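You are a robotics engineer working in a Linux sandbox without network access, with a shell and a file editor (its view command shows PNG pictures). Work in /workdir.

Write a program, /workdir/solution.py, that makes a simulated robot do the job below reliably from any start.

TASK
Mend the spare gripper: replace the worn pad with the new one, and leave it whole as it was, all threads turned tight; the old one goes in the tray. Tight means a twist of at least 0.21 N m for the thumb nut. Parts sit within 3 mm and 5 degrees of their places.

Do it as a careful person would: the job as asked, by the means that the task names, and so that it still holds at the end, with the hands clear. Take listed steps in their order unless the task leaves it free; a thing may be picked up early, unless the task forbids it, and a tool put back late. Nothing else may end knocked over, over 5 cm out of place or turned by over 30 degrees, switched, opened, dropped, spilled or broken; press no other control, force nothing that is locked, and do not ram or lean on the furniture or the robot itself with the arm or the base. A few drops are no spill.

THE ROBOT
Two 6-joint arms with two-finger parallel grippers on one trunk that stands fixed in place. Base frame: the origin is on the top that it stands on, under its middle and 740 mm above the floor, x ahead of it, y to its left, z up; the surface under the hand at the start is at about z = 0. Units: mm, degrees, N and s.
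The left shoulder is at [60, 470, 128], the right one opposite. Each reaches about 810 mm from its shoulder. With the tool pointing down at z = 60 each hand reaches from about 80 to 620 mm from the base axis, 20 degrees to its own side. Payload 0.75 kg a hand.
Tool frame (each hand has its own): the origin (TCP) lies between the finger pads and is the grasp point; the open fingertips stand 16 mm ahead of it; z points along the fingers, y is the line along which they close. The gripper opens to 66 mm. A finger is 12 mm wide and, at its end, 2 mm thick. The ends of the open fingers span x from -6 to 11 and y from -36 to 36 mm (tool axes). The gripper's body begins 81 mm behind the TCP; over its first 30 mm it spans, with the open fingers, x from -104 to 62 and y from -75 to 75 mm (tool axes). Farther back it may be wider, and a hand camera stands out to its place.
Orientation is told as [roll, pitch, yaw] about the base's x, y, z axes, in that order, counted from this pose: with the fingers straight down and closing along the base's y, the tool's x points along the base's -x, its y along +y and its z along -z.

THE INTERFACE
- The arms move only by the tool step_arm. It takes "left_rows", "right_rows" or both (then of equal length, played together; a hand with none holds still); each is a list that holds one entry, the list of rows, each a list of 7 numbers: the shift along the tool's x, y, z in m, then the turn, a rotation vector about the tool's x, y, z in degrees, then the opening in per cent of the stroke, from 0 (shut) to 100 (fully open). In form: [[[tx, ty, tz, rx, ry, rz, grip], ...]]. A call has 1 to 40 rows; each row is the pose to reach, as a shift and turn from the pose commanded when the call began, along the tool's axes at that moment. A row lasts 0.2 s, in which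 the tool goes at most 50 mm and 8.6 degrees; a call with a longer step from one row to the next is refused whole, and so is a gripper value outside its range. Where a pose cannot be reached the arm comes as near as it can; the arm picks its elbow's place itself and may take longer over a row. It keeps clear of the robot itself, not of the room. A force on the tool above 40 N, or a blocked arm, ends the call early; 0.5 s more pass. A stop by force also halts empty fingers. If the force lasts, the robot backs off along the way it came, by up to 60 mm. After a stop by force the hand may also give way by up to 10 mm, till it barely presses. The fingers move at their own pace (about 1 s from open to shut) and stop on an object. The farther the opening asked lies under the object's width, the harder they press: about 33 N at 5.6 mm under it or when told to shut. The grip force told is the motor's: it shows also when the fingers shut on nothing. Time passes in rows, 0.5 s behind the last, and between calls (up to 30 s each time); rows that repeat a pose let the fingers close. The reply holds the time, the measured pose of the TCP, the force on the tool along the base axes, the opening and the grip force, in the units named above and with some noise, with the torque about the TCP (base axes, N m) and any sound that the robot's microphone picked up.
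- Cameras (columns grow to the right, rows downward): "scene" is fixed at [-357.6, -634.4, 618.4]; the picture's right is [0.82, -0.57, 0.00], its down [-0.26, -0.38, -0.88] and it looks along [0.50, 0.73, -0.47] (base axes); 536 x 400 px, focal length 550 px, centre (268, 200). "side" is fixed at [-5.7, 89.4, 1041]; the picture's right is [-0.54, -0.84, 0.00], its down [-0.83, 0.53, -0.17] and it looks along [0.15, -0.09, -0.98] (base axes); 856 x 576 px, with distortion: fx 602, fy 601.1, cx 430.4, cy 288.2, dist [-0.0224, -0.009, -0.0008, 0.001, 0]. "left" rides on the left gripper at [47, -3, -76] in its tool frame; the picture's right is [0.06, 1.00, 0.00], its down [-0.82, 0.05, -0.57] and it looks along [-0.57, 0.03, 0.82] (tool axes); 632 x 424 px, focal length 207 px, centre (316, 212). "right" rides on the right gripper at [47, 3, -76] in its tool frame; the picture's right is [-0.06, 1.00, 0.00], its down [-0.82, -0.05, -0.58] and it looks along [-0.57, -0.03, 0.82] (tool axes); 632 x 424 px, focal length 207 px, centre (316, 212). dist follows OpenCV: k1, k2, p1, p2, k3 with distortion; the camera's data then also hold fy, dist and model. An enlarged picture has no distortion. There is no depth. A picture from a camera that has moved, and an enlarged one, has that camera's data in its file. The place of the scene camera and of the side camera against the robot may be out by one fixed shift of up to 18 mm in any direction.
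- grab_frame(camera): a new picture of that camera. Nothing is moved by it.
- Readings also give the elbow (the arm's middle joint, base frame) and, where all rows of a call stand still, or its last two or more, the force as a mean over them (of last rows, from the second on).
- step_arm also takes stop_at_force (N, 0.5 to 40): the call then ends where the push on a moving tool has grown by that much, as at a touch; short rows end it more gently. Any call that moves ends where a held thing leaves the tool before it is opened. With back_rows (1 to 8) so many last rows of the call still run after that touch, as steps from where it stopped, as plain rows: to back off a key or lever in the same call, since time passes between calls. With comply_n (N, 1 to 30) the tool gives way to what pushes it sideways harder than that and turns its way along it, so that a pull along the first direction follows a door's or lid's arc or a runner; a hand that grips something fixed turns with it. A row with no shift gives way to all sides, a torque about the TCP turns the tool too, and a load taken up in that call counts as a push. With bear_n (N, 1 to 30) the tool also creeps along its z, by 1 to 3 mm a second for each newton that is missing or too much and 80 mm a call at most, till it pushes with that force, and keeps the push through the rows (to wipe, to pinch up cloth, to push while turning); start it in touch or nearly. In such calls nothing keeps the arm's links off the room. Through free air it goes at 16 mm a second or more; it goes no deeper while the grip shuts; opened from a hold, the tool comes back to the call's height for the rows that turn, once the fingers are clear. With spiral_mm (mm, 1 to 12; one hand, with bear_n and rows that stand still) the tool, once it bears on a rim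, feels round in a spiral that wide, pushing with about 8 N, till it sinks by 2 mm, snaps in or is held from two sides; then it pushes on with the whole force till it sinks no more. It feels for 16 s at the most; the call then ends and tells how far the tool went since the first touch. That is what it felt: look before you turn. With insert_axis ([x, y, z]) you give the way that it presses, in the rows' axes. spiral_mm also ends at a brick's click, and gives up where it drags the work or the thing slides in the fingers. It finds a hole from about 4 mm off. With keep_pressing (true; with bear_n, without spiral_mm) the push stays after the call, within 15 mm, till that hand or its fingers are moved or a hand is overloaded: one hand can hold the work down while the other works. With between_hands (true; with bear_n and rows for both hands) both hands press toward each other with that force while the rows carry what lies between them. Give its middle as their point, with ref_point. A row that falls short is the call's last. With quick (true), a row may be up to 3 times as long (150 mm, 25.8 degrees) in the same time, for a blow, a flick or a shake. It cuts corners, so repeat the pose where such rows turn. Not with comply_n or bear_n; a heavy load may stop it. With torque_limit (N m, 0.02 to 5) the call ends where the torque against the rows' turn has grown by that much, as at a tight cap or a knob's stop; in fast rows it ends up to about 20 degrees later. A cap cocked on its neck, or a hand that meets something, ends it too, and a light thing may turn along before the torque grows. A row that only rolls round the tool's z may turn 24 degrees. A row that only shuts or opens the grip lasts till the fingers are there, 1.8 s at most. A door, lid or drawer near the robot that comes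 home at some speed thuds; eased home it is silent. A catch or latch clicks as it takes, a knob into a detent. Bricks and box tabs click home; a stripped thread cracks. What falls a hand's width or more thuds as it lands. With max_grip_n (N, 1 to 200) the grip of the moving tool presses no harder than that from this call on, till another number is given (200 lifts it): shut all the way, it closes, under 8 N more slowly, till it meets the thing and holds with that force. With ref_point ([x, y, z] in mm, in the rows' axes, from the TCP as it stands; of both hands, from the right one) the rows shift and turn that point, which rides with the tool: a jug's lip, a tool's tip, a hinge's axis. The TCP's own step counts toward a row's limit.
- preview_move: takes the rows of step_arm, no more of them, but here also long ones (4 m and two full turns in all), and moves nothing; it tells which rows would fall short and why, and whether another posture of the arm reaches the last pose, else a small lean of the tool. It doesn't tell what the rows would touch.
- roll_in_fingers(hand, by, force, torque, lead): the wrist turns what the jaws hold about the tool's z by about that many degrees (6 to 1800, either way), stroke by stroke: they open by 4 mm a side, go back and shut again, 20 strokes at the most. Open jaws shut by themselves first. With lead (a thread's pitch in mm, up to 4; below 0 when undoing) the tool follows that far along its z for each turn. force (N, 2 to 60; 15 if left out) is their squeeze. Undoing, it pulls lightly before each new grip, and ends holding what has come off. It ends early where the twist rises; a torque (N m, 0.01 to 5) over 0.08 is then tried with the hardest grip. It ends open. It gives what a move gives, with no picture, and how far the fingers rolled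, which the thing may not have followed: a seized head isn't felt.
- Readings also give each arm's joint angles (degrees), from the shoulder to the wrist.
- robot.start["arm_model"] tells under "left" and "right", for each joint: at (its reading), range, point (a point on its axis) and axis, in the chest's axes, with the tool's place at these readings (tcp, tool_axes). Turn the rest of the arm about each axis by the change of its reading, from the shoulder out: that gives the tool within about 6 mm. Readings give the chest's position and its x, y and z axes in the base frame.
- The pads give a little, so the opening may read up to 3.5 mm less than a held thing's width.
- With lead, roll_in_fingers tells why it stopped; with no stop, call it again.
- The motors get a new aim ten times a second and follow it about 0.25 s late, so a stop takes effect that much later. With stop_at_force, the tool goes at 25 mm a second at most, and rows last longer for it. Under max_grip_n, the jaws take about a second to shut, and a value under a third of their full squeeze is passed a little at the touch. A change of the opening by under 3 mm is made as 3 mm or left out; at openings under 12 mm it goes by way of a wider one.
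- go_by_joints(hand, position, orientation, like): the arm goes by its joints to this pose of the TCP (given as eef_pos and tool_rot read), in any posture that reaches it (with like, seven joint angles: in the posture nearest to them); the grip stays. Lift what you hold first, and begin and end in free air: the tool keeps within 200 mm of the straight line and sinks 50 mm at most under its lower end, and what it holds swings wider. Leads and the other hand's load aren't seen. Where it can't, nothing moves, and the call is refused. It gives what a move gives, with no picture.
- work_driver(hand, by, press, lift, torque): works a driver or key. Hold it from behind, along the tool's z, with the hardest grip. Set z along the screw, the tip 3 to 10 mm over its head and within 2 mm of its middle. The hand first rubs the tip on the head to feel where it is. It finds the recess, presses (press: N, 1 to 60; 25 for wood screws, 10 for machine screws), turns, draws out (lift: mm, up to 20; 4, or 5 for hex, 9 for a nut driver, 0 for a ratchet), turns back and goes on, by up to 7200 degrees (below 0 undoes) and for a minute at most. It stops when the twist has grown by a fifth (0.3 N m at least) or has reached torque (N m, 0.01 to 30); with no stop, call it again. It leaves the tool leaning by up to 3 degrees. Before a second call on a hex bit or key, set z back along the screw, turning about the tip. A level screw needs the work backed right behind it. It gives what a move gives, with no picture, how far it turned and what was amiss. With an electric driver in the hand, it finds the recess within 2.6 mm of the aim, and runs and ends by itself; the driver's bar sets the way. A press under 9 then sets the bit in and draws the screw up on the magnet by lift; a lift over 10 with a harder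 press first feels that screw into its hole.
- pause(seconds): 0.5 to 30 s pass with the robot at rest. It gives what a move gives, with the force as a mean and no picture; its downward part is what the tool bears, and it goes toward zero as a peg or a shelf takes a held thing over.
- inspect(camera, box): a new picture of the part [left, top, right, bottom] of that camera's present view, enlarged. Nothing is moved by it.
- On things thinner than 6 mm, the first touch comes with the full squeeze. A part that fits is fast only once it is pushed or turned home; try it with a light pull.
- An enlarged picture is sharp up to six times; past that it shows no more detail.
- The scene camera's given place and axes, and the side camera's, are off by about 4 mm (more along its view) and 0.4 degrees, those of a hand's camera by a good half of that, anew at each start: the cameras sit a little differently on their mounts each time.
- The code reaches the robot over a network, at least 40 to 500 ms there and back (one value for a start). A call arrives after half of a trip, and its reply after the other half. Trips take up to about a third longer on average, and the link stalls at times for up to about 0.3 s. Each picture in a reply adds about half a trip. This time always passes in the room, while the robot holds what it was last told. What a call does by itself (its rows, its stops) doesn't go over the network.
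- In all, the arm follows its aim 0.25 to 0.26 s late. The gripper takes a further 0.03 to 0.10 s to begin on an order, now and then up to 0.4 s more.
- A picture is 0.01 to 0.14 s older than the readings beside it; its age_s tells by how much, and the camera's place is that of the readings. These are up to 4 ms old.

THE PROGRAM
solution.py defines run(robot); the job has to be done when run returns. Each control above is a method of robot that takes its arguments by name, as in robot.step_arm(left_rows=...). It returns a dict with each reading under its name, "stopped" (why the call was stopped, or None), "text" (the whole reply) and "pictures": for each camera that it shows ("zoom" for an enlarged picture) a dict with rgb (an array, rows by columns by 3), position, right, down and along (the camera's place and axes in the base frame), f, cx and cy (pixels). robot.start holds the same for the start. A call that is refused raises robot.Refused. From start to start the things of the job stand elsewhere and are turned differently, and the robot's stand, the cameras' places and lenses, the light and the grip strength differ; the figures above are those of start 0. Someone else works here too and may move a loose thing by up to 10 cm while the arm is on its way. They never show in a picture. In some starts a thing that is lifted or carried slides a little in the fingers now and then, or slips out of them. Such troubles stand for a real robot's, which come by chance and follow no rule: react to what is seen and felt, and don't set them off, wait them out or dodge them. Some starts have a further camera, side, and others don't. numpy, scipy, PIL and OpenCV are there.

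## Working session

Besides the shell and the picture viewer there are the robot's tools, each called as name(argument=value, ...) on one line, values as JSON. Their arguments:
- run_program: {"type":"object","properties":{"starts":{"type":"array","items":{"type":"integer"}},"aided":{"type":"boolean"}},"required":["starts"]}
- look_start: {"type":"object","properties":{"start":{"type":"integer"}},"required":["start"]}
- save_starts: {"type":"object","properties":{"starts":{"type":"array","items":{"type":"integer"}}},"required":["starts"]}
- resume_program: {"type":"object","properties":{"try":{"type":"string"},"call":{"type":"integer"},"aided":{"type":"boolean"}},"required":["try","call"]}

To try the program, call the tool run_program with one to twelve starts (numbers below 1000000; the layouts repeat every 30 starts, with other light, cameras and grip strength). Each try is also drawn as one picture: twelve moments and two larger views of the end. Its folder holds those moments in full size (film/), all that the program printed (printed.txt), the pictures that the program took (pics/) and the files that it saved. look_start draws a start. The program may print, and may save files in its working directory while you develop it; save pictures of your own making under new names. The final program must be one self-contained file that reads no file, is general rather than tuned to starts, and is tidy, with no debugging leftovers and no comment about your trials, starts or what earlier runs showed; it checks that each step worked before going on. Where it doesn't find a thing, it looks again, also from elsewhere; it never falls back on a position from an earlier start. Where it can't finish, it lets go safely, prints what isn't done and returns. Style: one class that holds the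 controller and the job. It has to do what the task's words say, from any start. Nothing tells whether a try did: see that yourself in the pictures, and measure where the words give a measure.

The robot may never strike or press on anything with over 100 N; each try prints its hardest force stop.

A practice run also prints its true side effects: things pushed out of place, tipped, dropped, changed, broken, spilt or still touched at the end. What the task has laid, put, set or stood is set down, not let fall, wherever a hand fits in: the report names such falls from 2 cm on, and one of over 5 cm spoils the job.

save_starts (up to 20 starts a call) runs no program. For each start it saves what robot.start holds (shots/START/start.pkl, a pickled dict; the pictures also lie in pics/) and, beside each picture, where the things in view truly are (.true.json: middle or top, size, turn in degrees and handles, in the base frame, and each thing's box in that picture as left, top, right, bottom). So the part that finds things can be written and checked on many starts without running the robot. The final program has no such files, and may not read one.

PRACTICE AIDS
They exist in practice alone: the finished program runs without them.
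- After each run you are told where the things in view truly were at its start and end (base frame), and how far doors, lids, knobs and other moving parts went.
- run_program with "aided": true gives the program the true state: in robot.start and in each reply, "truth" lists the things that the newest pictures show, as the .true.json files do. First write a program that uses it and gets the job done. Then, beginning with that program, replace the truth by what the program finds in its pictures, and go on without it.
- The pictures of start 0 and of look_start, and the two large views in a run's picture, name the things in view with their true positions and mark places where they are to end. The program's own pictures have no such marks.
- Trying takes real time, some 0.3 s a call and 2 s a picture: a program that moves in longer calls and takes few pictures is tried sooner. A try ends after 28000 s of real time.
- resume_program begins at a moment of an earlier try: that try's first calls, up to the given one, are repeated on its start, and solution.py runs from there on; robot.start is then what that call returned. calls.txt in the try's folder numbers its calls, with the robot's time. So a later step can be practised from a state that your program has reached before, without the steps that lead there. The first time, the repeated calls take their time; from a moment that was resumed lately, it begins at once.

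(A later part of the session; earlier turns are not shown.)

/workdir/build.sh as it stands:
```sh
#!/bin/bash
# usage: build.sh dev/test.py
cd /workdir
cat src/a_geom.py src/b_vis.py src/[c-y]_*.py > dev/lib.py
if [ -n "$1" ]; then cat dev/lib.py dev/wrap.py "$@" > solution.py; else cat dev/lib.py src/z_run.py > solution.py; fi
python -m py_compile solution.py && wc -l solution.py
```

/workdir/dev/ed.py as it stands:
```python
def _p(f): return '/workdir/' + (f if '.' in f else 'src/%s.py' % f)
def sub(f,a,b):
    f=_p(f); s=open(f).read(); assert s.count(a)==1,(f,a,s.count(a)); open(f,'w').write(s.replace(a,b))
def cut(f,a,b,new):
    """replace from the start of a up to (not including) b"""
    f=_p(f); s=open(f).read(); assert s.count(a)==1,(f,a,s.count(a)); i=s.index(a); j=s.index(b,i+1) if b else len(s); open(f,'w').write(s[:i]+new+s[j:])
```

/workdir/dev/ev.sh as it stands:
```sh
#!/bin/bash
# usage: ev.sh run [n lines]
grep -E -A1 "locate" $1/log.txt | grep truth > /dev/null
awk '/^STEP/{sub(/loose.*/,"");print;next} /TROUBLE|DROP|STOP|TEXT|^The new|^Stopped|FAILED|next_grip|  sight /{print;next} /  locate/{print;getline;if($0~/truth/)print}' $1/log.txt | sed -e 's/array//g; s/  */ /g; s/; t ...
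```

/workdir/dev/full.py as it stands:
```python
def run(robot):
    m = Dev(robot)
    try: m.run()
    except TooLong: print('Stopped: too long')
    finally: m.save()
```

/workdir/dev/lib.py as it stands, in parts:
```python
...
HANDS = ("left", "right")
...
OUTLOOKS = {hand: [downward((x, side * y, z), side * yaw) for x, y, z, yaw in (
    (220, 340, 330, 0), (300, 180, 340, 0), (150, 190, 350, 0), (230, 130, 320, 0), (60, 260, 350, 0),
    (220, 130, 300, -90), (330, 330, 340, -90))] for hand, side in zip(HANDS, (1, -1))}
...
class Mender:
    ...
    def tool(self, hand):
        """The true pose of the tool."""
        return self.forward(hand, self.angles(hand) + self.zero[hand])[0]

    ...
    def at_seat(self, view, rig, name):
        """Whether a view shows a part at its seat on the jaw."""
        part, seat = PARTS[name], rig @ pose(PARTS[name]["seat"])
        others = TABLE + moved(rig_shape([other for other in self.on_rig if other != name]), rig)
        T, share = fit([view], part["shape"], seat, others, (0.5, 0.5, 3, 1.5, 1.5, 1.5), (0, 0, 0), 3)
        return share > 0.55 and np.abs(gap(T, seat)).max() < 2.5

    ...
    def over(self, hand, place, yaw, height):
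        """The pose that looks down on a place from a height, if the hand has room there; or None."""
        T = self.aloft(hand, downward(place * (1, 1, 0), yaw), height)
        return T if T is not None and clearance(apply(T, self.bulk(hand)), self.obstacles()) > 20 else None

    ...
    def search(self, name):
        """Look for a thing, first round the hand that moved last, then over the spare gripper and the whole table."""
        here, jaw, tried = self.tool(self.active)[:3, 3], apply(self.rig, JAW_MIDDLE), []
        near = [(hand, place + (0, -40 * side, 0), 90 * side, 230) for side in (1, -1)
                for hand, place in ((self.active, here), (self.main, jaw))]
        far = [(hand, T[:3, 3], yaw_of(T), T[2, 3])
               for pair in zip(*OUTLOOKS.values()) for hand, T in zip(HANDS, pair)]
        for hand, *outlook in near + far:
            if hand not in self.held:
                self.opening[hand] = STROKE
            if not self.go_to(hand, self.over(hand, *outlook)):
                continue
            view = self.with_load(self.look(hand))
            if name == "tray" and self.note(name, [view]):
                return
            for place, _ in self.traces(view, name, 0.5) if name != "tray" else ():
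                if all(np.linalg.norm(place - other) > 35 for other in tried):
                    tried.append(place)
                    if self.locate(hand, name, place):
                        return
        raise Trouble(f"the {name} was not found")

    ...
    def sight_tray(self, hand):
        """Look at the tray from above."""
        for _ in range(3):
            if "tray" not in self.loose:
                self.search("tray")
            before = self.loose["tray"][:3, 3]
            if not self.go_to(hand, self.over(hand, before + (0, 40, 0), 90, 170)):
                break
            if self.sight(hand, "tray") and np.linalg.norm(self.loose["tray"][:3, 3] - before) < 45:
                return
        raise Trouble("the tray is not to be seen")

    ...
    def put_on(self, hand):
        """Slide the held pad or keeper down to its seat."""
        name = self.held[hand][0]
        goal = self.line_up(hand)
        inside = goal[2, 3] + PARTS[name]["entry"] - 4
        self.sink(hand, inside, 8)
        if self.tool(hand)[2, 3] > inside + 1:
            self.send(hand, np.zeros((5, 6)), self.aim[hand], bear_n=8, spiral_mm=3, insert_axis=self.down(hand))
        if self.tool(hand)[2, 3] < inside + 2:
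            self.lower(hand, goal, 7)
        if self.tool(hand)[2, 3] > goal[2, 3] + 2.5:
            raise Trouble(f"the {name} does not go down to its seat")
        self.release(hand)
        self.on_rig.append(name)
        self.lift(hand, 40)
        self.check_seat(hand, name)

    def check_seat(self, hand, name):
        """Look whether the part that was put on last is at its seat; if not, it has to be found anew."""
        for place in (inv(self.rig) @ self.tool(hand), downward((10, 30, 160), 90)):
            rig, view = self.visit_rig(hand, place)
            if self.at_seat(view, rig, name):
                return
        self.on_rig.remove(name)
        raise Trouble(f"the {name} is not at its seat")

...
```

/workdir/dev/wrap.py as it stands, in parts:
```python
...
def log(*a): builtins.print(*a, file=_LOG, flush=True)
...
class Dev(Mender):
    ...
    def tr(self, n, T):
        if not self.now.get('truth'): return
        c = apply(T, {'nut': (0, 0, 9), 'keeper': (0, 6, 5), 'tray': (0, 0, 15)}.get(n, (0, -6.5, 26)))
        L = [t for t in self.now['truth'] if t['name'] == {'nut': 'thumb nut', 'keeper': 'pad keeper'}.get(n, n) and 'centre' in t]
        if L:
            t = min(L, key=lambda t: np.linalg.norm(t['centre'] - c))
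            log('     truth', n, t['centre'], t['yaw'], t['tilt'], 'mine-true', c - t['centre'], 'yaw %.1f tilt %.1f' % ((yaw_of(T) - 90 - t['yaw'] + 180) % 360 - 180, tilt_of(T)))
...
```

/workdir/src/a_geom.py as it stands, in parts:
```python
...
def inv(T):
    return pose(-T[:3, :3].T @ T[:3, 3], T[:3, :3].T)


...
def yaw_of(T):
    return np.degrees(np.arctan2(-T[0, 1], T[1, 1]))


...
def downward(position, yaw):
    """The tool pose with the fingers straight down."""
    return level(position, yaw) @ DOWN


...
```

run_program(starts=[1,14,15,24,29,26,27,28], aided=true)

```text
start 1: the program ran to its end; ended at 945 s after 475 calls; force stops 0; side effects: none; picture: runs/025_start1/film.png
truly, at the start (base frame, mm): finger pad middle [270.0, 24.0, 88.0], turned 90.0 degrees; pad keeper middle [270.0, 62.0, 93.0], turned 90.0 degrees; new pad middle [155.0, 40.0, 26.0], turned -143.0 degrees; pad keeper middle [270.0, -122.0, 93.0], turned -90.0 degrees; thumb nut middle [270.0, 68.0, 107.0], turned -90.0 degrees; thumb nut middle [270.0, -128.0, 107.0], turned -90.0 degrees; worn pad middle [270.0, -84.0, 88.0], turned -90.0 degrees; scrap tray top [287.0, -290.0, 4.0], turned -88.0 degrees; tray middle [287.0, -290.0, 15.0], turned -88.0 degrees; leaflet middle [551.0, -60.0, 133.0], turned -95.0 degrees
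truly, at the end (base frame, mm): finger pad middle [270.0, 24.0, 88.0], turned 90.0 degrees; pad keeper middle [270.0, 62.0, 93.0], turned 90.0 degrees; new pad middle [270.0, -84.0, 88.0], turned -90.0 degrees; pad keeper middle [270.0, -122.0, 93.0], turned -90.0 degrees; thumb nut middle [270.0, 68.0, 107.0], turned -90.0 degrees; thumb nut middle [270.0, -128.0, 107.0], turned 14.0 degrees; worn pad middle [290.0, -299.0, 30.0], turned 2.0 degrees; scrap tray top [287.0, -290.0, 4.0], turned -88.0 degrees; tray middle [287.0, -290.0, 15.0], turned -88.0 degrees
The new pad is in, the nut is tight and the worn pad is in the tray.

start 14: the program ran to its end; ended at 573 s after 340 calls; force stops 0; side effects: none; picture: runs/025_start14/film.png
truly, at the start (base frame, mm): finger pad middle [220.0, 124.0, 88.0], turned 90.0 degrees; pad keeper middle [220.0, 162.0, 93.0], turned 90.0 degrees; new pad middle [260.0, 379.0, 26.0], turned 164.0 degrees; pad keeper middle [220.0, -22.0, 93.0], turned -90.0 degrees; thumb nut middle [220.0, 168.0, 107.0], turned -90.0 degrees; thumb nut middle [220.0, -28.0, 107.0], turned -90.0 degrees; worn pad middle [220.0, 16.0, 88.0], turned -90.0 degrees; scrap tray top [139.0, -194.0, 4.0], turned -65.0 degrees; work gloves middle [552.0, 509.0, 13.0], turned -102.0 degrees; leaflet middle [464.0, 77.0, 133.0], turned -82.0 degrees; tray middle [139.0, -194.0, 15.0], turned -65.0 degrees
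truly, at the end (base frame, mm): finger pad middle [220.0, 124.0, 88.0], turned 90.0 degrees; pad keeper middle [220.0, 162.0, 93.0], turned 90.0 degrees; new pad middle [220.0, 15.0, 88.0], turned -90.0 degrees; pad keeper middle [220.0, -22.0, 93.0], turned -90.0 degrees; thumb nut middle [220.0, 168.0, 107.0], turned -90.0 degrees; thumb nut middle [220.0, -28.0, 107.0], turned -56.0 degrees; worn pad middle [144.0, -194.0, 30.0], turned 25.0 degrees; scrap tray top [139.0, -194.0, 4.0], turned -65.0 degrees; tray middle [139.0, -194.0, 15.0], turned -65.0 degrees; leaflet middle [464.0, 77.0, 133.0], turned -82.0 degrees
The new pad is in, the nut is tight and the worn pad is in the tray.

start 15: the program ran to its end; ended at 769 s after 393 calls; force stops 0; side effects: none; picture: runs/025_start15/film.png
truly, at the start (base frame, mm): finger pad middle [270.0, 124.0, 88.0], turned 90.0 degrees; pad keeper middle [270.0, 162.0, 93.0], turned 90.0 degrees; new pad middle [147.0, 136.0, 26.0], turned -134.0 degrees; pad keeper middle [270.0, -22.0, 93.0], turned -90.0 degrees; thumb nut middle [270.0, 168.0, 107.0], turned -90.0 degrees; thumb nut middle [270.0, -28.0, 107.0], turned -90.0 degrees; worn pad middle [270.0, 16.0, 88.0], turned -90.0 degrees; scrap tray top [155.0, -194.0, 4.0], turned -119.0 degrees; leaflet middle [572.0, 40.0, 133.0], turned -79.0 degrees; tray middle [155.0, -194.0, 15.0], turned -119.0 degrees
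truly, at the end (base frame, mm): finger pad middle [270.0, 124.0, 88.0], turned 90.0 degrees; pad keeper middle [270.0, 162.0, 93.0], turned 90.0 degrees; new pad middle [270.0, 16.0, 88.0], turned -90.0 degrees; pad keeper middle [270.0, -22.0, 93.0], turned -91.0 degrees; thumb nut middle [270.0, 168.0, 107.0], turned -90.0 degrees; thumb nut middle [270.0, -28.0, 107.0], turned 121.0 degrees; worn pad middle [159.0, -198.0, 30.0], turned -29.0 degrees; scrap tray top [155.0, -194.0, 4.0], turned -119.0 degrees; tray middle [155.0, -194.0, 15.0], turned -119.0 degrees
The new pad is in, the nut is tight and the worn pad is in the tray.

start 24: the program ran to its end; ended at 620 s after 309 calls; force stops 0; side effects: none; picture: runs/025_start24/film.png
truly, at the start (base frame, mm): finger pad middle [270.0, 74.0, 88.0], turned 90.0 degrees; pad keeper middle [270.0, 112.0, 93.0], turned 90.0 degrees; new pad middle [353.0, -84.0, 26.0], turned 173.0 degrees; pad keeper middle [270.0, -72.0, 93.0], turned -90.0 degrees; thumb nut middle [270.0, 118.0, 107.0], turned -90.0 degrees; thumb nut middle [270.0, -78.0, 107.0], turned -90.0 degrees; worn pad middle [270.0, -34.0, 88.0], turned -90.0 degrees; scrap tray top [155.0, -234.0, 4.0], turned -102.0 degrees; leaflet middle [564.0, 56.0, 133.0], turned -98.0 degrees; tray middle [155.0, -234.0, 15.0], turned -102.0 degrees
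truly, at the end (base frame, mm): finger pad middle [270.0, 74.0, 88.0], turned 90.0 degrees; pad keeper middle [270.0, 112.0, 93.0], turned 90.0 degrees; new pad middle [270.0, -34.0, 88.0], turned -90.0 degrees; pad keeper middle [270.0, -72.0, 93.0], turned -90.0 degrees; thumb nut middle [270.0, 118.0, 107.0], turned -90.0 degrees; thumb nut middle [270.0, -78.0, 107.0], turned 79.0 degrees; worn pad middle [158.0, -247.0, 30.0], turned -12.0 degrees; scrap tray top [155.0, -234.0, 4.0], turned -102.0 degrees; tray middle [155.0, -234.0, 15.0], turned -102.0 degrees
The new pad is in, the nut is tight and the worn pad is in the tray.

start 29: the program ran to its end; ended at 709 s after 366 calls; force stops 0; side effects: none; picture: runs/025_start29/film.png
truly, at the start (base frame, mm): finger pad middle [270.0, 124.0, 88.0], turned 90.0 degrees; pad keeper middle [270.0, 162.0, 93.0], turned 90.0 degrees; new pad middle [55.0, 100.0, 26.0], turned -78.0 degrees; pad keeper middle [270.0, -22.0, 93.0], turned -90.0 degrees; thumb nut middle [270.0, 168.0, 107.0], turned -90.0 degrees; thumb nut middle [270.0, -28.0, 107.0], turned -90.0 degrees; worn pad middle [270.0, 16.0, 88.0], turned -90.0 degrees; scrap tray top [213.0, -215.0, 4.0], turned -91.0 degrees; leaflet middle [551.0, 10.0, 133.0], turned -93.0 degrees; tray middle [213.0, -215.0, 15.0], turned -91.0 degrees; work gloves middle [602.0, 509.0, 13.0], turned -102.0 degrees
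truly, at the end (base frame, mm): finger pad middle [270.0, 124.0, 88.0], turned 90.0 degrees; pad keeper middle [270.0, 162.0, 93.0], turned 90.0 degrees; new pad middle [270.0, 15.0, 88.0], turned -90.0 degrees; pad keeper middle [270.0, -22.0, 93.0], turned -90.0 degrees; thumb nut middle [270.0, 168.0, 107.0], turned -90.0 degrees; thumb nut middle [270.0, -28.0, 107.0], turned -104.0 degrees; worn pad middle [211.0, -233.0, 21.0], turned -27.0 degrees; scrap tray top [213.0, -217.0, 4.0], turned -92.0 degrees; tray middle [213.0, -217.0, 15.0], turned -92.0 degrees
The new pad is in, the nut is tight and the worn pad is in the tray.

start 26: the program ran to its end; ended at 510 s after 309 calls; force stops 0; side effects: none; picture: runs/025_start26/film.png
truly, at the start (base frame, mm): finger pad middle [270.0, 74.0, 88.0], turned 90.0 degrees; pad keeper middle [270.0, 112.0, 93.0], turned 90.0 degrees; new pad middle [145.0, 111.0, 26.0], turned -116.0 degrees; pad keeper middle [270.0, -72.0, 93.0], turned -90.0 degrees; thumb nut middle [270.0, 118.0, 107.0], turned -90.0 degrees; thumb nut middle [270.0, -78.0, 107.0], turned -90.0 degrees; worn pad middle [270.0, -34.0, 88.0], turned -90.0 degrees; scrap tray top [266.0, -256.0, 4.0], turned -116.0 degrees; tray middle [266.0, -256.0, 15.0], turned -116.0 degrees; leaflet middle [560.0, -27.0, 133.0], turned -83.0 degrees
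truly, at the end (base frame, mm): finger pad middle [270.0, 74.0, 88.0], turned 90.0 degrees; pad keeper middle [270.0, 112.0, 93.0], turned 90.0 degrees; new pad middle [270.0, -34.0, 88.0], turned -89.0 degrees; pad keeper middle [270.0, -72.0, 93.0], turned -90.0 degrees; thumb nut middle [270.0, 118.0, 107.0], turned -90.0 degrees; thumb nut middle [270.0, -78.0, 107.0], turned -62.0 degrees; worn pad middle [268.0, -258.0, 30.0], turned -26.0 degrees; scrap tray top [266.0, -256.0, 4.0], turned -116.0 degrees; tray middle [266.0, -256.0, 15.0], turned -116.0 degrees
The new pad is in, the nut is tight and the worn pad is in the tray.

start 27: the program ran to its end; ended at 684 s after 382 calls; force stops 0; side effects: none; picture: runs/025_start27/film.png
truly, at the start (base frame, mm): finger pad middle [270.0, 74.0, 88.0], turned 90.0 degrees; pad keeper middle [270.0, 112.0, 93.0], turned 90.0 degrees; new pad middle [273.0, 290.0, 26.0], turned 121.0 degrees; pad keeper middle [270.0, -72.0, 93.0], turned -90.0 degrees; thumb nut middle [270.0, 118.0, 107.0], turned -90.0 degrees; thumb nut middle [270.0, -78.0, 107.0], turned -90.0 degrees; worn pad middle [270.0, -34.0, 88.0], turned -90.0 degrees; scrap tray top [139.0, -204.0, 4.0], turned -52.0 degrees; tray middle [139.0, -204.0, 15.0], turned -52.0 degrees; leaflet middle [548.0, -53.0, 133.0], turned -72.0 degrees
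truly, at the end (base frame, mm): finger pad middle [270.0, 74.0, 88.0], turned 90.0 degrees; pad keeper middle [270.0, 112.0, 93.0], turned 90.0 degrees; new pad middle [270.0, -35.0, 88.0], turned -90.0 degrees; pad keeper middle [270.0, -72.0, 93.0], turned -90.0 degrees; thumb nut middle [270.0, 118.0, 107.0], turned -90.0 degrees; thumb nut middle [270.0, -78.0, 107.0], turned -64.0 degrees; worn pad middle [145.0, -200.0, 30.0], turned 37.0 degrees; scrap tray top [139.0, -204.0, 4.0], turned -52.0 degrees; tray middle [139.0, -204.0, 15.0], turned -52.0 degrees
The new pad is in, the nut is tight and the worn pad is in the tray.

start 28: the program ran to its end; ended at 580 s after 298 calls; force stops 0; side effects: none; picture: runs/025_start28/film.png
truly, at the start (base frame, mm): finger pad middle [270.0, -26.0, 88.0], turned 90.0 degrees; pad keeper middle [270.0, 12.0, 93.0], turned 90.0 degrees; new pad middle [214.0, 157.0, 26.0], turned -88.0 degrees; pad keeper middle [270.0, -172.0, 93.0], turned -90.0 degrees; thumb nut middle [270.0, 18.0, 107.0], turned -90.0 degrees; thumb nut middle [270.0, -178.0, 107.0], turned -90.0 degrees; worn pad middle [270.0, -134.0, 88.0], turned -90.0 degrees; scrap tray top [240.0, -358.0, 4.0], turned -86.0 degrees; leaflet middle [453.0, -207.0, 133.0], turned -89.0 degrees; tray middle [240.0, -358.0, 15.0], turned -86.0 degrees
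truly, at the end (base frame, mm): finger pad middle [270.0, -26.0, 88.0], turned 90.0 degrees; pad keeper middle [270.0, 12.0, 93.0], turned 90.0 degrees; new pad middle [270.0, -134.0, 88.0], turned -91.0 degrees; pad keeper middle [270.0, -172.0, 93.0], turned -90.0 degrees; thumb nut middle [270.0, 18.0, 107.0], turned -90.0 degrees; thumb nut middle [270.0, -178.0, 107.0], turned -127.0 degrees; worn pad middle [242.0, -363.0, 30.0], turned 2.0 degrees; scrap tray top [240.0, -358.0, 4.0], turned -86.0 degrees; tray middle [240.0, -358.0, 15.0], turned -86.0 degrees; leaflet middle [453.0, -207.0, 133.0], turned -89.0 degrees
The new pad is in, the nut is tight and the worn pad is in the tray.
```

```bash
cd /workdir; for s in 1 14 15 24 29 26 27 28; do echo "== $s"; dev/ev.sh runs/025_start$s 300 | grep -E "TROUBLE|STOP|locate|DRAG" | grep -v "torque grew" | cut -c1-170; done; dev/ev.sh runs/025_start29 300 | grep -A14 "STEP \[\] held {'right': 'worn pad'}" | head -40 | cut -c1-150
```

```text
== 1
TROUBLE 70 the nut has slipped out of the fingers
 locate nut [ 269.36 -121.02 110. ] (([ 268.79, -125.99, 118.57]), 'yaw -5.6 tilt 0.0') 24 [0.74, 0.69, 0.65, 0.59] cpu 16 fit 19
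TROUBLE 100 the nut has slipped out of the fingers
 locate nut [ -7.51 -358.08 12. ] (([ -10.65, -356.32, 19.85]), 'yaw -78.4 tilt 89.9') 24 [0.84, 0.83, 0.41, 0.36] cpu 16 fit 24
TROUBLE 210 the new pad has slipped out of the fingers
 locate new pad [112.34 -64.58 25. ] (([114.17, -65.95, 24.85]), 'yaw -57.1 tilt 0.1') 8 [0.91, 0.9, 0.59, 0.32] cpu 11 fit 80
TROUBLE 298 the keeper does not go down to its seat
 next_grip nut right DRAG 0s yaw 90 tilt 93 (([ 19.23, -286.34, 19.84]), 'tilt 90')
 next_grip nut right DRAG 0s yaw 92 tilt 93 (([ 19.18, -285.95, 19.9 ]), 'tilt 90')
 locate nut [ 12.48 -344.64 12. ] (([ 11.52, -344.54, 14.21]), 'yaw 0.4 tilt 0.0') 24 [0.72, 0.71, 0.68, 0.68] cpu 16 fit 127
TROUBLE 367 the nut has slipped out of the fingers
 locate nut [ 67.81 -297.27 12. ] (([ 67.77, -297.05, 14.14]), 'yaw 0.0 tilt 0.0') 24 [0.72, 0.72, 0.71, 0.71] cpu 17 fit 134
== 14
 locate keeper [ 322.18 -250.69 5. ] (([ 322.17, -249.2 , 3.1 ]), 'yaw -131.0 tilt 0.2') 8 [0.83, 0.72, 0.72, 0.66] cpu 9 fit 60
== 15
TROUBLE 96 the keeper has slipped out of the fingers
 locate keeper [ 298.16 -158.87 5. ] (([ 298.76, -158.83, 5.01]), 'yaw -90.2 tilt 0.1') 8 [0.88, 0.76, 0.76, 0.76] cpu 8 fit 31
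TROUBLE 152 the new pad has slipped out of the fingers
 locate new pad [173.4 164.42 25. ] (([172.64, 169.87, 10.87]), 'yaw 125.0 tilt 90.2') 8 [0.95, 0.9, 0.84, 0.8] cpu 11 fit 59
 locate new pad [ 81.26 164.62 25. ] (([ 81.15, 160.47, 11.44]), 'yaw 44.8 tilt 90.2') 8 [0.96, 0.95, 0.9, 0.9] cpu 11 fit 69
== 24
== 29
TROUBLE 120 the worn pad has slipped out of the fingers
 locate worn pad [ 240.8 -120.9 25. ] (([ 241.67, -116.69, 12.1 ]), 'yaw -57.0 tilt 90.0') 24 [0.67, 0.67, 0.63, 0.61] cpu 22 fit 40
 locate nut [ 90.76 -60.52 12. ] (([ 90.37, -61.95, 12.89]), 'yaw 2.1 tilt 0.0') 8 [0.76, 0.76, 0.6, 0.59] cpu 7 fit 90
== 26
== 27
 STOP 175 stopped in row 5 (left hand): it sank and bears again, or is held from two sides [-0.3, -0.4, 3.5]
TROUBLE 242 the nut has slipped out of the fingers
 locate nut [193.31 -49.87 12. ] (([194.23, -51.54, 17.46]), 'yaw 71.3 tilt 90.0') 8 [0.85, 0.84, 0.41, 0.28] cpu 8 fit 79
 locate nut [ 301.67 -209.29 12. ] (([ 301.8 , -210. , 13.44]), 'yaw 2.9 tilt 0.0') 24 [0.68, 0.68, 0.68, 0.67] cpu 16 fit 87
== 28
TROUBLE 164 the left hand has no clear way to [ 282. -150. 160.]
STEP [] held {'right': 'worn pad'} 
TROUBLE 120 the worn pad has slipped out of the fingers
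STEP [] held {} 
 locate worn pad [ 240.8 -120.9 25. ] (([ 241.67, -116.69, 12.1 ]), 'yaw -57.0 tilt 90.0') 24 [0.67, 0.67, 0.63, 0.61] cpu 22 fit 40
 truth worn pad [236.0, -113.0, 17.0] -33.0 90 mine-true [ 4.83 -3.14 -0.4 ] yaw -114.0 tilt 90.0
STEP [] held {} 
 next_grip worn pad right GRIP 0s yaw 90 tilt 90 None
 sight right worn pad (([ 262.09, -130.75, 10.3 ]), 'yaw 36.6 tilt 89.9')
 next_grip worn pad right GRIP 0s yaw 90 tilt 90 None
STEP [] held {'right': 'worn pad'} 
 sight right tray (([ 216.61, -236.99, 0.47]), 'yaw 87.9 tilt 0.0')
 sight right tray (([ 217.54, -218.34, 0.26]), 'yaw 87.6 tilt 0.0')
STEP [] held {} 
 next_grip new pad left GRIP 0s yaw 90 tilt 0 None
 sight left new pad (([ 58.49, 107.84, -1. ]), 'yaw 11.9 tilt 0.2')
 next_grip new pad left GRIP 0s yaw 90 tilt 0 None
STEP [] held {'left': 'new pad'} 
STEP ['new pad'] held {} 
 next_grip keeper right GRIP 0s yaw 90 tilt 0 None
 sight right keeper (([ 94.18, -120.62, -0.96]), 'yaw -89.6 tilt 0.1')
 next_grip keeper right GRIP 0s yaw 90 tilt 0 None
STEP ['new pad'] held {'right': 'keeper'} 
STEP ['new pad', 'keeper'] held {} 
 next_grip nut right GRIP 1s yaw -180 tilt 0 None
```

```bash
cd /workdir && S() { sed -e 's/array//g; s/  */ /g' runs/$1/log.txt; }; S 025_start29 | grep -B6 -m2 "sight right tray" | cut -c1-170; echo; S 025_start1 | grep -B16 -A22 "TROUBLE 298" | cut -c1-170; echo;  S 025_start28 | grep -B12 -A12 "TROUBLE 164" | cut -c1-200
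```

```text
 held True worn pad [ 0.03 3. 37.71] tool z in part [0. 1. 0.01] open 38.9
 truth worn pad [236.0, -113.0, 51.0] 71.0 90 mine-true [ 4.2 -4.01 -0.04] yaw -26.9 tilt 89.9
=== checkpoint s10 148 t 287.7 real 370
STEP [] held {'right': 'worn pad'} loose {'tray': [226.0, -215.0, 0.0], 'new pad': [61.0, 107.0, -0.0], 'nut': [160.0, -80.0, 0.0], 'keeper': [94.0, -120.0, 0.0]} binned 
 fit 56 share 0.71 moved [ 0.92 -0.03 0.47 0.01 -0. -2.1 ] at [ 216.61 -236.99 15.47] yaw -2.1 tilt 0.0
 fit refine 0.68
 sight right tray (([ 216.61, -236.99, 0.47]), 'yaw 87.9 tilt 0.0')
--
 held True worn pad [ 0.08 3.08 37.77] tool z in part [0. 1. 0.01] open 38.9
 truth worn pad [210.0, -232.0, 79.0] -5.0 90 mine-true [ 3.25 -3.33 -0.62] yaw -28.7 tilt 89.4
 sink 0 [0. 0. 0. 0. 0. 0.] over floor 9.8 F [-0.1, -0.3, 4.8]
 lower 1 [ 0.66 -0.11 0.23 0.3 -0.38 -0.2 ] F [-0.1, -0.3, 4.8] None
 fit 65 share 0.85 moved [ 1.09 6.31 0.26 0.03 0. -2.38] at [ 217.54 -218.35 15.26] yaw -2.4 tilt 0.0
 fit refine 0.83
 sight right tray (([ 217.54, -218.34, 0.26]), 'yaw 87.6 tilt 0.0')

 zero right [ 0.02 0.09 -0.21 0.26 0.22 -1.39] rig [ 268.9 -125.68] 0.28
 fit 108 share 0.82 moved [ 0.1 -0.58 0.5 0.03 0.17 -0.04] at [ 269. -127.25 118.45] yaw 0.0 tilt 0.8
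 fit 109 share 0.80 moved [ 0.09 -0.55 4.38 0.17 0.15 -0.03] at [ 268.99 -127.21 118.31] yaw 0.0 tilt 0.7
 fit 110 share 0.21 moved [-0.07 0.93 0.72 -0.42 0.01 -0.19] at [ 268.83 -125.77 110.7 ] yaw -0.1 tilt 1.0
 fit 111 share 0.19 moved [ 0.02 1.77 0.44 -0.29 0.03 -0.17] at [ 268.92 -124.92 106.41] yaw -0.1 tilt 0.9
 fit 112 share 0.20 moved [ 0.01 0.79 0.27 0.1 0.04 -0.22] at [ 268.9 -125.87 102.21] yaw -0.2 tilt 0.7
 fit 113 share 0.82 moved [ 0.1 -0.61 -3.37 -0.11 0.17 -0.04] at [ 269. -127.29 118.59] yaw 0.0 tilt 0.9
 fit 114 share 0.74 moved [ 0.24 -0.75 -6.38 2.44 0.06 -0.38] at [ 269.12 -127.22 119.36] yaw -0.3 tilt 2.0
 fit 115 share 0.81 moved [ 0.1 -0.59 0.52 0.01 0.3 -0.03] at [ 268.99 -127.26 118.46] yaw 0.0 tilt 0.9
 holes keeper 0.51 0.03 tilt 1 
 held True keeper [-0.09 5.65 4.05] tool z in part [ 0. 0.03 -1. ] open 35.3
 truth keeper [270.0, -125.0, 125.0] -91.0 2 mine-true [-0.95 3.79 -1.61] yaw 1.0 tilt 0.8
 settle 3 [ 0.12 -0.19 -1.01 -0.08 -0.16 0.16]
 sink 11 [ 0.36 0.46 -10.17 -0.89 0.52 0.01] over floor -1.2 F [0.3, 0.4, 0.8]
 sink 6 [ 0.2 0.33 -0. 0.1 -0. -0. ] over floor 13.1 F [-1.7, -3.5, 7.5]
 lower 7 [-0.49 -1.28 -3.09 -0.47 0.35 -0.3 ] F [-1.7, -3.5, 7.5] None
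TROUBLE 298 the keeper does not go down to its seat
=== checkpoint t17 298 t 595.5 real 679
Trying again: the keeper does not go down to its seat.
=== checkpoint s18 300 t 600.0 real 683
STEP ['new pad'] held {'right': 'keeper'} loose {'nut': [1.0, -354.0, 20.0], 'worn pad': [284.0, -298.0, 3.0], 'tray': [287.0, -288.0, 4.0]} binned True
 fit 116 share 0.85 moved [-0.11 0.27 0.58 -0.12 -0.05 -0.07] at [ 268.83 -125.61 0.65] yaw 0.2 tilt 0.1
 fit 117 share 0.85 moved [ 0.24 0.03 0.04 -0.01 0.07 0.09] at [ 269. -125.6 0.69] yaw 0.3 tilt 0.1
 zero right [ 0.01 0.03 -0.11 0.26 0.16 -1.39] rig [ 268.81 -125.86] 0.28
 fit 118 share 0.71 moved [ 0.1 0.24 -3.31 -0.39 0.01 -0.05] at [ 268.23 -125.54 117.59] yaw 0.3 tilt 0.2
 fit 119 share 0.90 moved [ 0.01 0.29 -0.28 -2.86 0.03 0.16] at [ 268.16 -125.66 116.86] yaw 0.5 tilt 2.6
 holes keeper 0.43 0.03 tilt 3 
 held True keeper [-0.11 5.16 8.32] tool z in part [ 0. 0.08 -1. ] open 35.3
 truth keeper [269.0, -124.0, 122.0] -90.0 0 mine-true [-0.9 4.57 -0.42] yaw 0.5 tilt 2.6
 settle 1 [-0.22 0.14 0.83 0.22 0.12 -0.22]
 sink 10 [ 0.29 1.28 -8.28 -0.79 0.41 0.13] over floor -1.2 F [-0.3, 0.0, -0.5]
 sink 10 [ 0.14 0.2 -3.68 -0.7 0.21 0.02] over floor 8.4 F [-2.4, -3.9, 8.5]
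 lower 11 [-0.07 -1.57 1.57 0.51 -0.38 -0.44] F [-2.4, -3.9, 8.5] None
 fit 120 share 0.89 moved [ 0.11 -0.11 0.03 0.07 0.05 0.05] at [ 268.86 -125.86 -0.01] yaw 0.3 tilt 0.1
 fit 121 share 0.86 moved [-0.18 -0.37 -0.67 0.17 0.07 -0.04] at [ 268.56 -125.96 -0.77] yaw 0.3 tilt 0.3
 zero right [ 0.01 0.1 -0.21 0.25 0.21 -1.43] rig [ 269.08 -125.7 ] 0.32
 fit 122 share 0.99 moved [-0.04 -0.07 -0.35 0.64 -0.1 0.09] at [ 268.98 -126.19 86.96] yaw 0.4 tilt 0.9
 at_seat keeper True
=== checkpoint s19 331 t 633.0 real 729

 fit 53 share 0.98 moved [ 0.01 0.05 -0.02 0.03 -0.1 -0.02] at [ 267.83 -125.49 90.51] yaw 0.1 tilt 0.8
 held True new pad [ 0.04 -1.89 31.79] tool z in part [-0.01 -0.48 -0.88] open 38.9
 truth new pad [265.0, -130.0, 116.0] -89.0 1 mine-true [ 2.99 -2.3 0.43] yaw -0.9 tilt 0.8
 settle 8 [ 0.17 -0.06 -1.77 0.03 0.12 -0.07]
 sink 13 [ 0.95 -0.34 -7.07 0.49 -0.14 0.05] over floor 2.8 F [-1.0, 2.7, 0.8]
 sink 0 [0. 0. 0. 0. 0. 0.] over floor 10.6 F [-5.1, 3.1, 7.4]
 lower 1 [-0.35 0.73 -0.56 0.05 -0.2 -0.57] F [-5.1, 3.1, 7.4] None
 fit 54 share 0.73 moved [ 0.01 -0.21 -0.37 0.04 0.03 0.07] at [ 271.8 -180.2 -0.4] yaw -0.7 tilt 0.1
 fit 55 share 0.72 moved [ 0.06 0.37 0.16 -0.26 0.07 0.05] at [ 271.78 -180.24 -0.09] yaw -0.6 tilt 0.2
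 zero left [-0.04 -0.72 0.92 2.58 -2.93 3.62] rig [ 271.6 -179.62] -0.72
 fit 56 share 0.43 moved [ 0.03 0.01 -0.3 -0.15 0.39 -0.11] at [ 272.24 -129.6 61.57] yaw -0.8 tilt 0.5
 at_seat new pad False
TROUBLE 164 the left hand has no clear way to [ 282. -150. 160.]
=== checkpoint t09 164 t 310.1 real 406
Trying again: the left hand has no clear way to [ 282. -150. 160.].
=== checkpoint s10 167 t 320.9 real 412
STEP ['new pad'] held {} loose {'nut': [140.0, -240.0, 0.0], 'keeper': [74.0, -280.0, 0.0], 'worn pad': [236.0, -362.0, 4.0], 'tray': [238.0, -355.0, 4.0]} binned True
 next_grip keeper right GRIP 0s yaw 90 tilt 0 None
 fit 57 share 0.97 moved [ 3.18 -4.18 -2.11 -0.11 0.49 -0.06] at [ 83.18 -284.18 2.89] yaw -0.1 tilt 0.5
 holes keeper 0.80 0.05 tilt 0 
 fit refine 0.90
 fit 58 share 0.77 moved [ 1.07 -0.12 -1.6 0. 0.01 -0.2 ] at [ 83.62 -284.16 3.4 ] yaw -0.2 tilt 0.0
 holes keeper 0.05 0.68 tilt 0 FLIP
 fit refine 0.71
 sight right keeper (([ 77.13, -284.17, -2.05]), 'yaw -90.2 tilt 0.5')
```

```bash
cd /workdir/runs && python - <<'E'
import cv2, numpy as np
L=['025_start29/fit056','025_start29/fit065','025_start1/fit115','025_start1/fit119','025_start28/fit056','025_start28/fit053']
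I=[cv2.imread(f+'.jpg')[:, :632] for f in L]
cv2.imwrite('/tmp/a.jpg', cv2.resize(np.vstack([np.hstack(I[:3]),np.hstack(I[3:])]),None,fx=.85,fy=.85))
E
```

```text
(no output)
```

View /tmp/a.jpg

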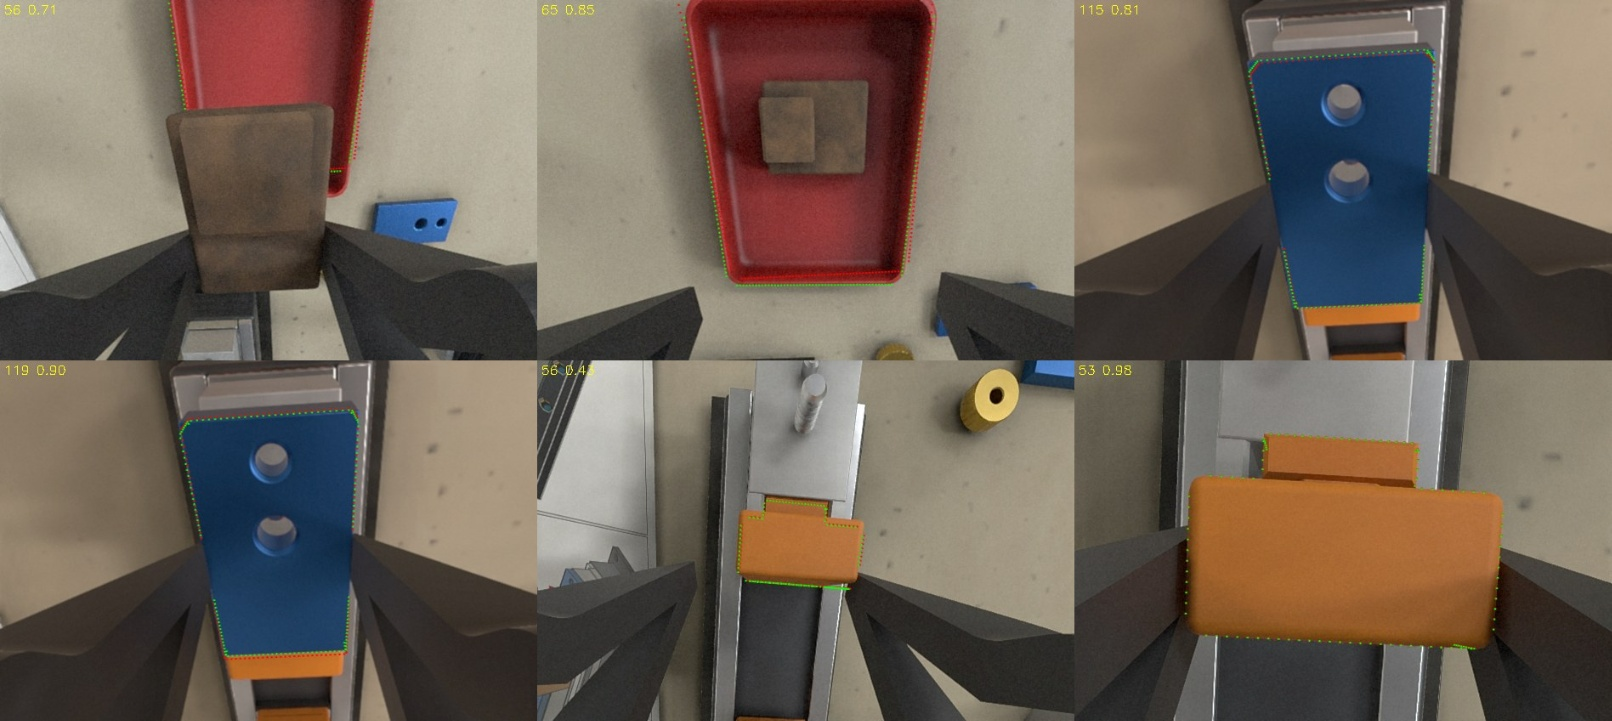

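```bash
cd /workdir/dev && cat > /tmp/e3.py <<'E'
from ed import *
sub('f_job', 'self.over(hand, before + (0, 40, 0), 90, 170)', 'self.over(hand, before - (0, 10, 0), 90, 190)')
sub('f_job', 'if self.tool(hand)[2, 3] > goal[2, 3] + 2.5:', 'if self.tool(hand)[2, 3] > goal[2, 3] + 5:')
sub('f_job', '''        for place in (inv(self.rig) @ self.tool(hand), downward((10, 30, 160), 90)):
''', '''        for hand, place in ((hand, inv(self.rig) @ self.tool(hand)), (self.main, downward((10, 30, 160), 90))):
''')
sub('d_see', '(0.5, 0.5, 3, 1.5, 1.5, 1.5)', '(1, 1, 3, 1.5, 1.5, 1.5)')
sub('f_job', '''        far = [(hand, T[:3, 3], yaw_of(T), T[2, 3])
               for pair in zip(*OUTLOOKS.values()) for hand, T in zip(HANDS, pair)]
''', '''        far = [(hand, T[:3, 3], yaw_of(T), T[2, 3])
               for pair in zip(*OUTLOOKS.values()) for hand, T in zip(HANDS, pair)]
''')
E
PYTHONPATH=. python /tmp/e3.py; cd ..; awk 'length>120{print FILENAME": "FNR": "$0}' src/*.py; cat > dev/tr.sh <<'E'
#!/bin/bash
# usage: tr.sh NNN  -> troubles per start
for d in $(ls -d /workdir/runs/$1_start* | sort -V); do echo "== ${d##*start}: $(/workdir/dev/ev.sh $d 900 | grep -E "TROUBLE|STOP|DRAG|^Stopped" | grep -v -E "torque grew|sank and bears" | sed -e 's/TROUBLE //; s/ has slipped out of the fingers/ SLIP/; s/ has slipped (let fall)/ DROP/; s/ next_grip \(.*\) DRAG.*/drag \1/; s/stopped in row.*force on the tool.*got/force/; s/the //' | uniq | tr '\n' ';' | cut -c1-${2:-600}) $(grep -c 'at_seat.*False' $d/log.txt | sed 's/^0$//')"; done
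E
chmod +x dev/tr.sh; dev/tr.sh 025; ./build.sh dev/full.py
```

```text
src/f_job.py: 165:         """Bring the tool to a pose in the spare gripper's frame; returns that frame as seen from there, and the view."""
== 1: 70 nut SLIP;100 nut SLIP;210 new pad SLIP;298 keeper does not go down to its seat;drag nut right;367 nut SLIP; 
== 14:  
== 15: 96 keeper SLIP;152 new pad SLIP; 
== 24:  
== 26:  
== 27: 242 nut SLIP; 
== 28: 164 left hand has no clear way to [ 282. -150. 160.]; 1
== 29: 120 worn pad SLIP; 
1920 solution.py
```

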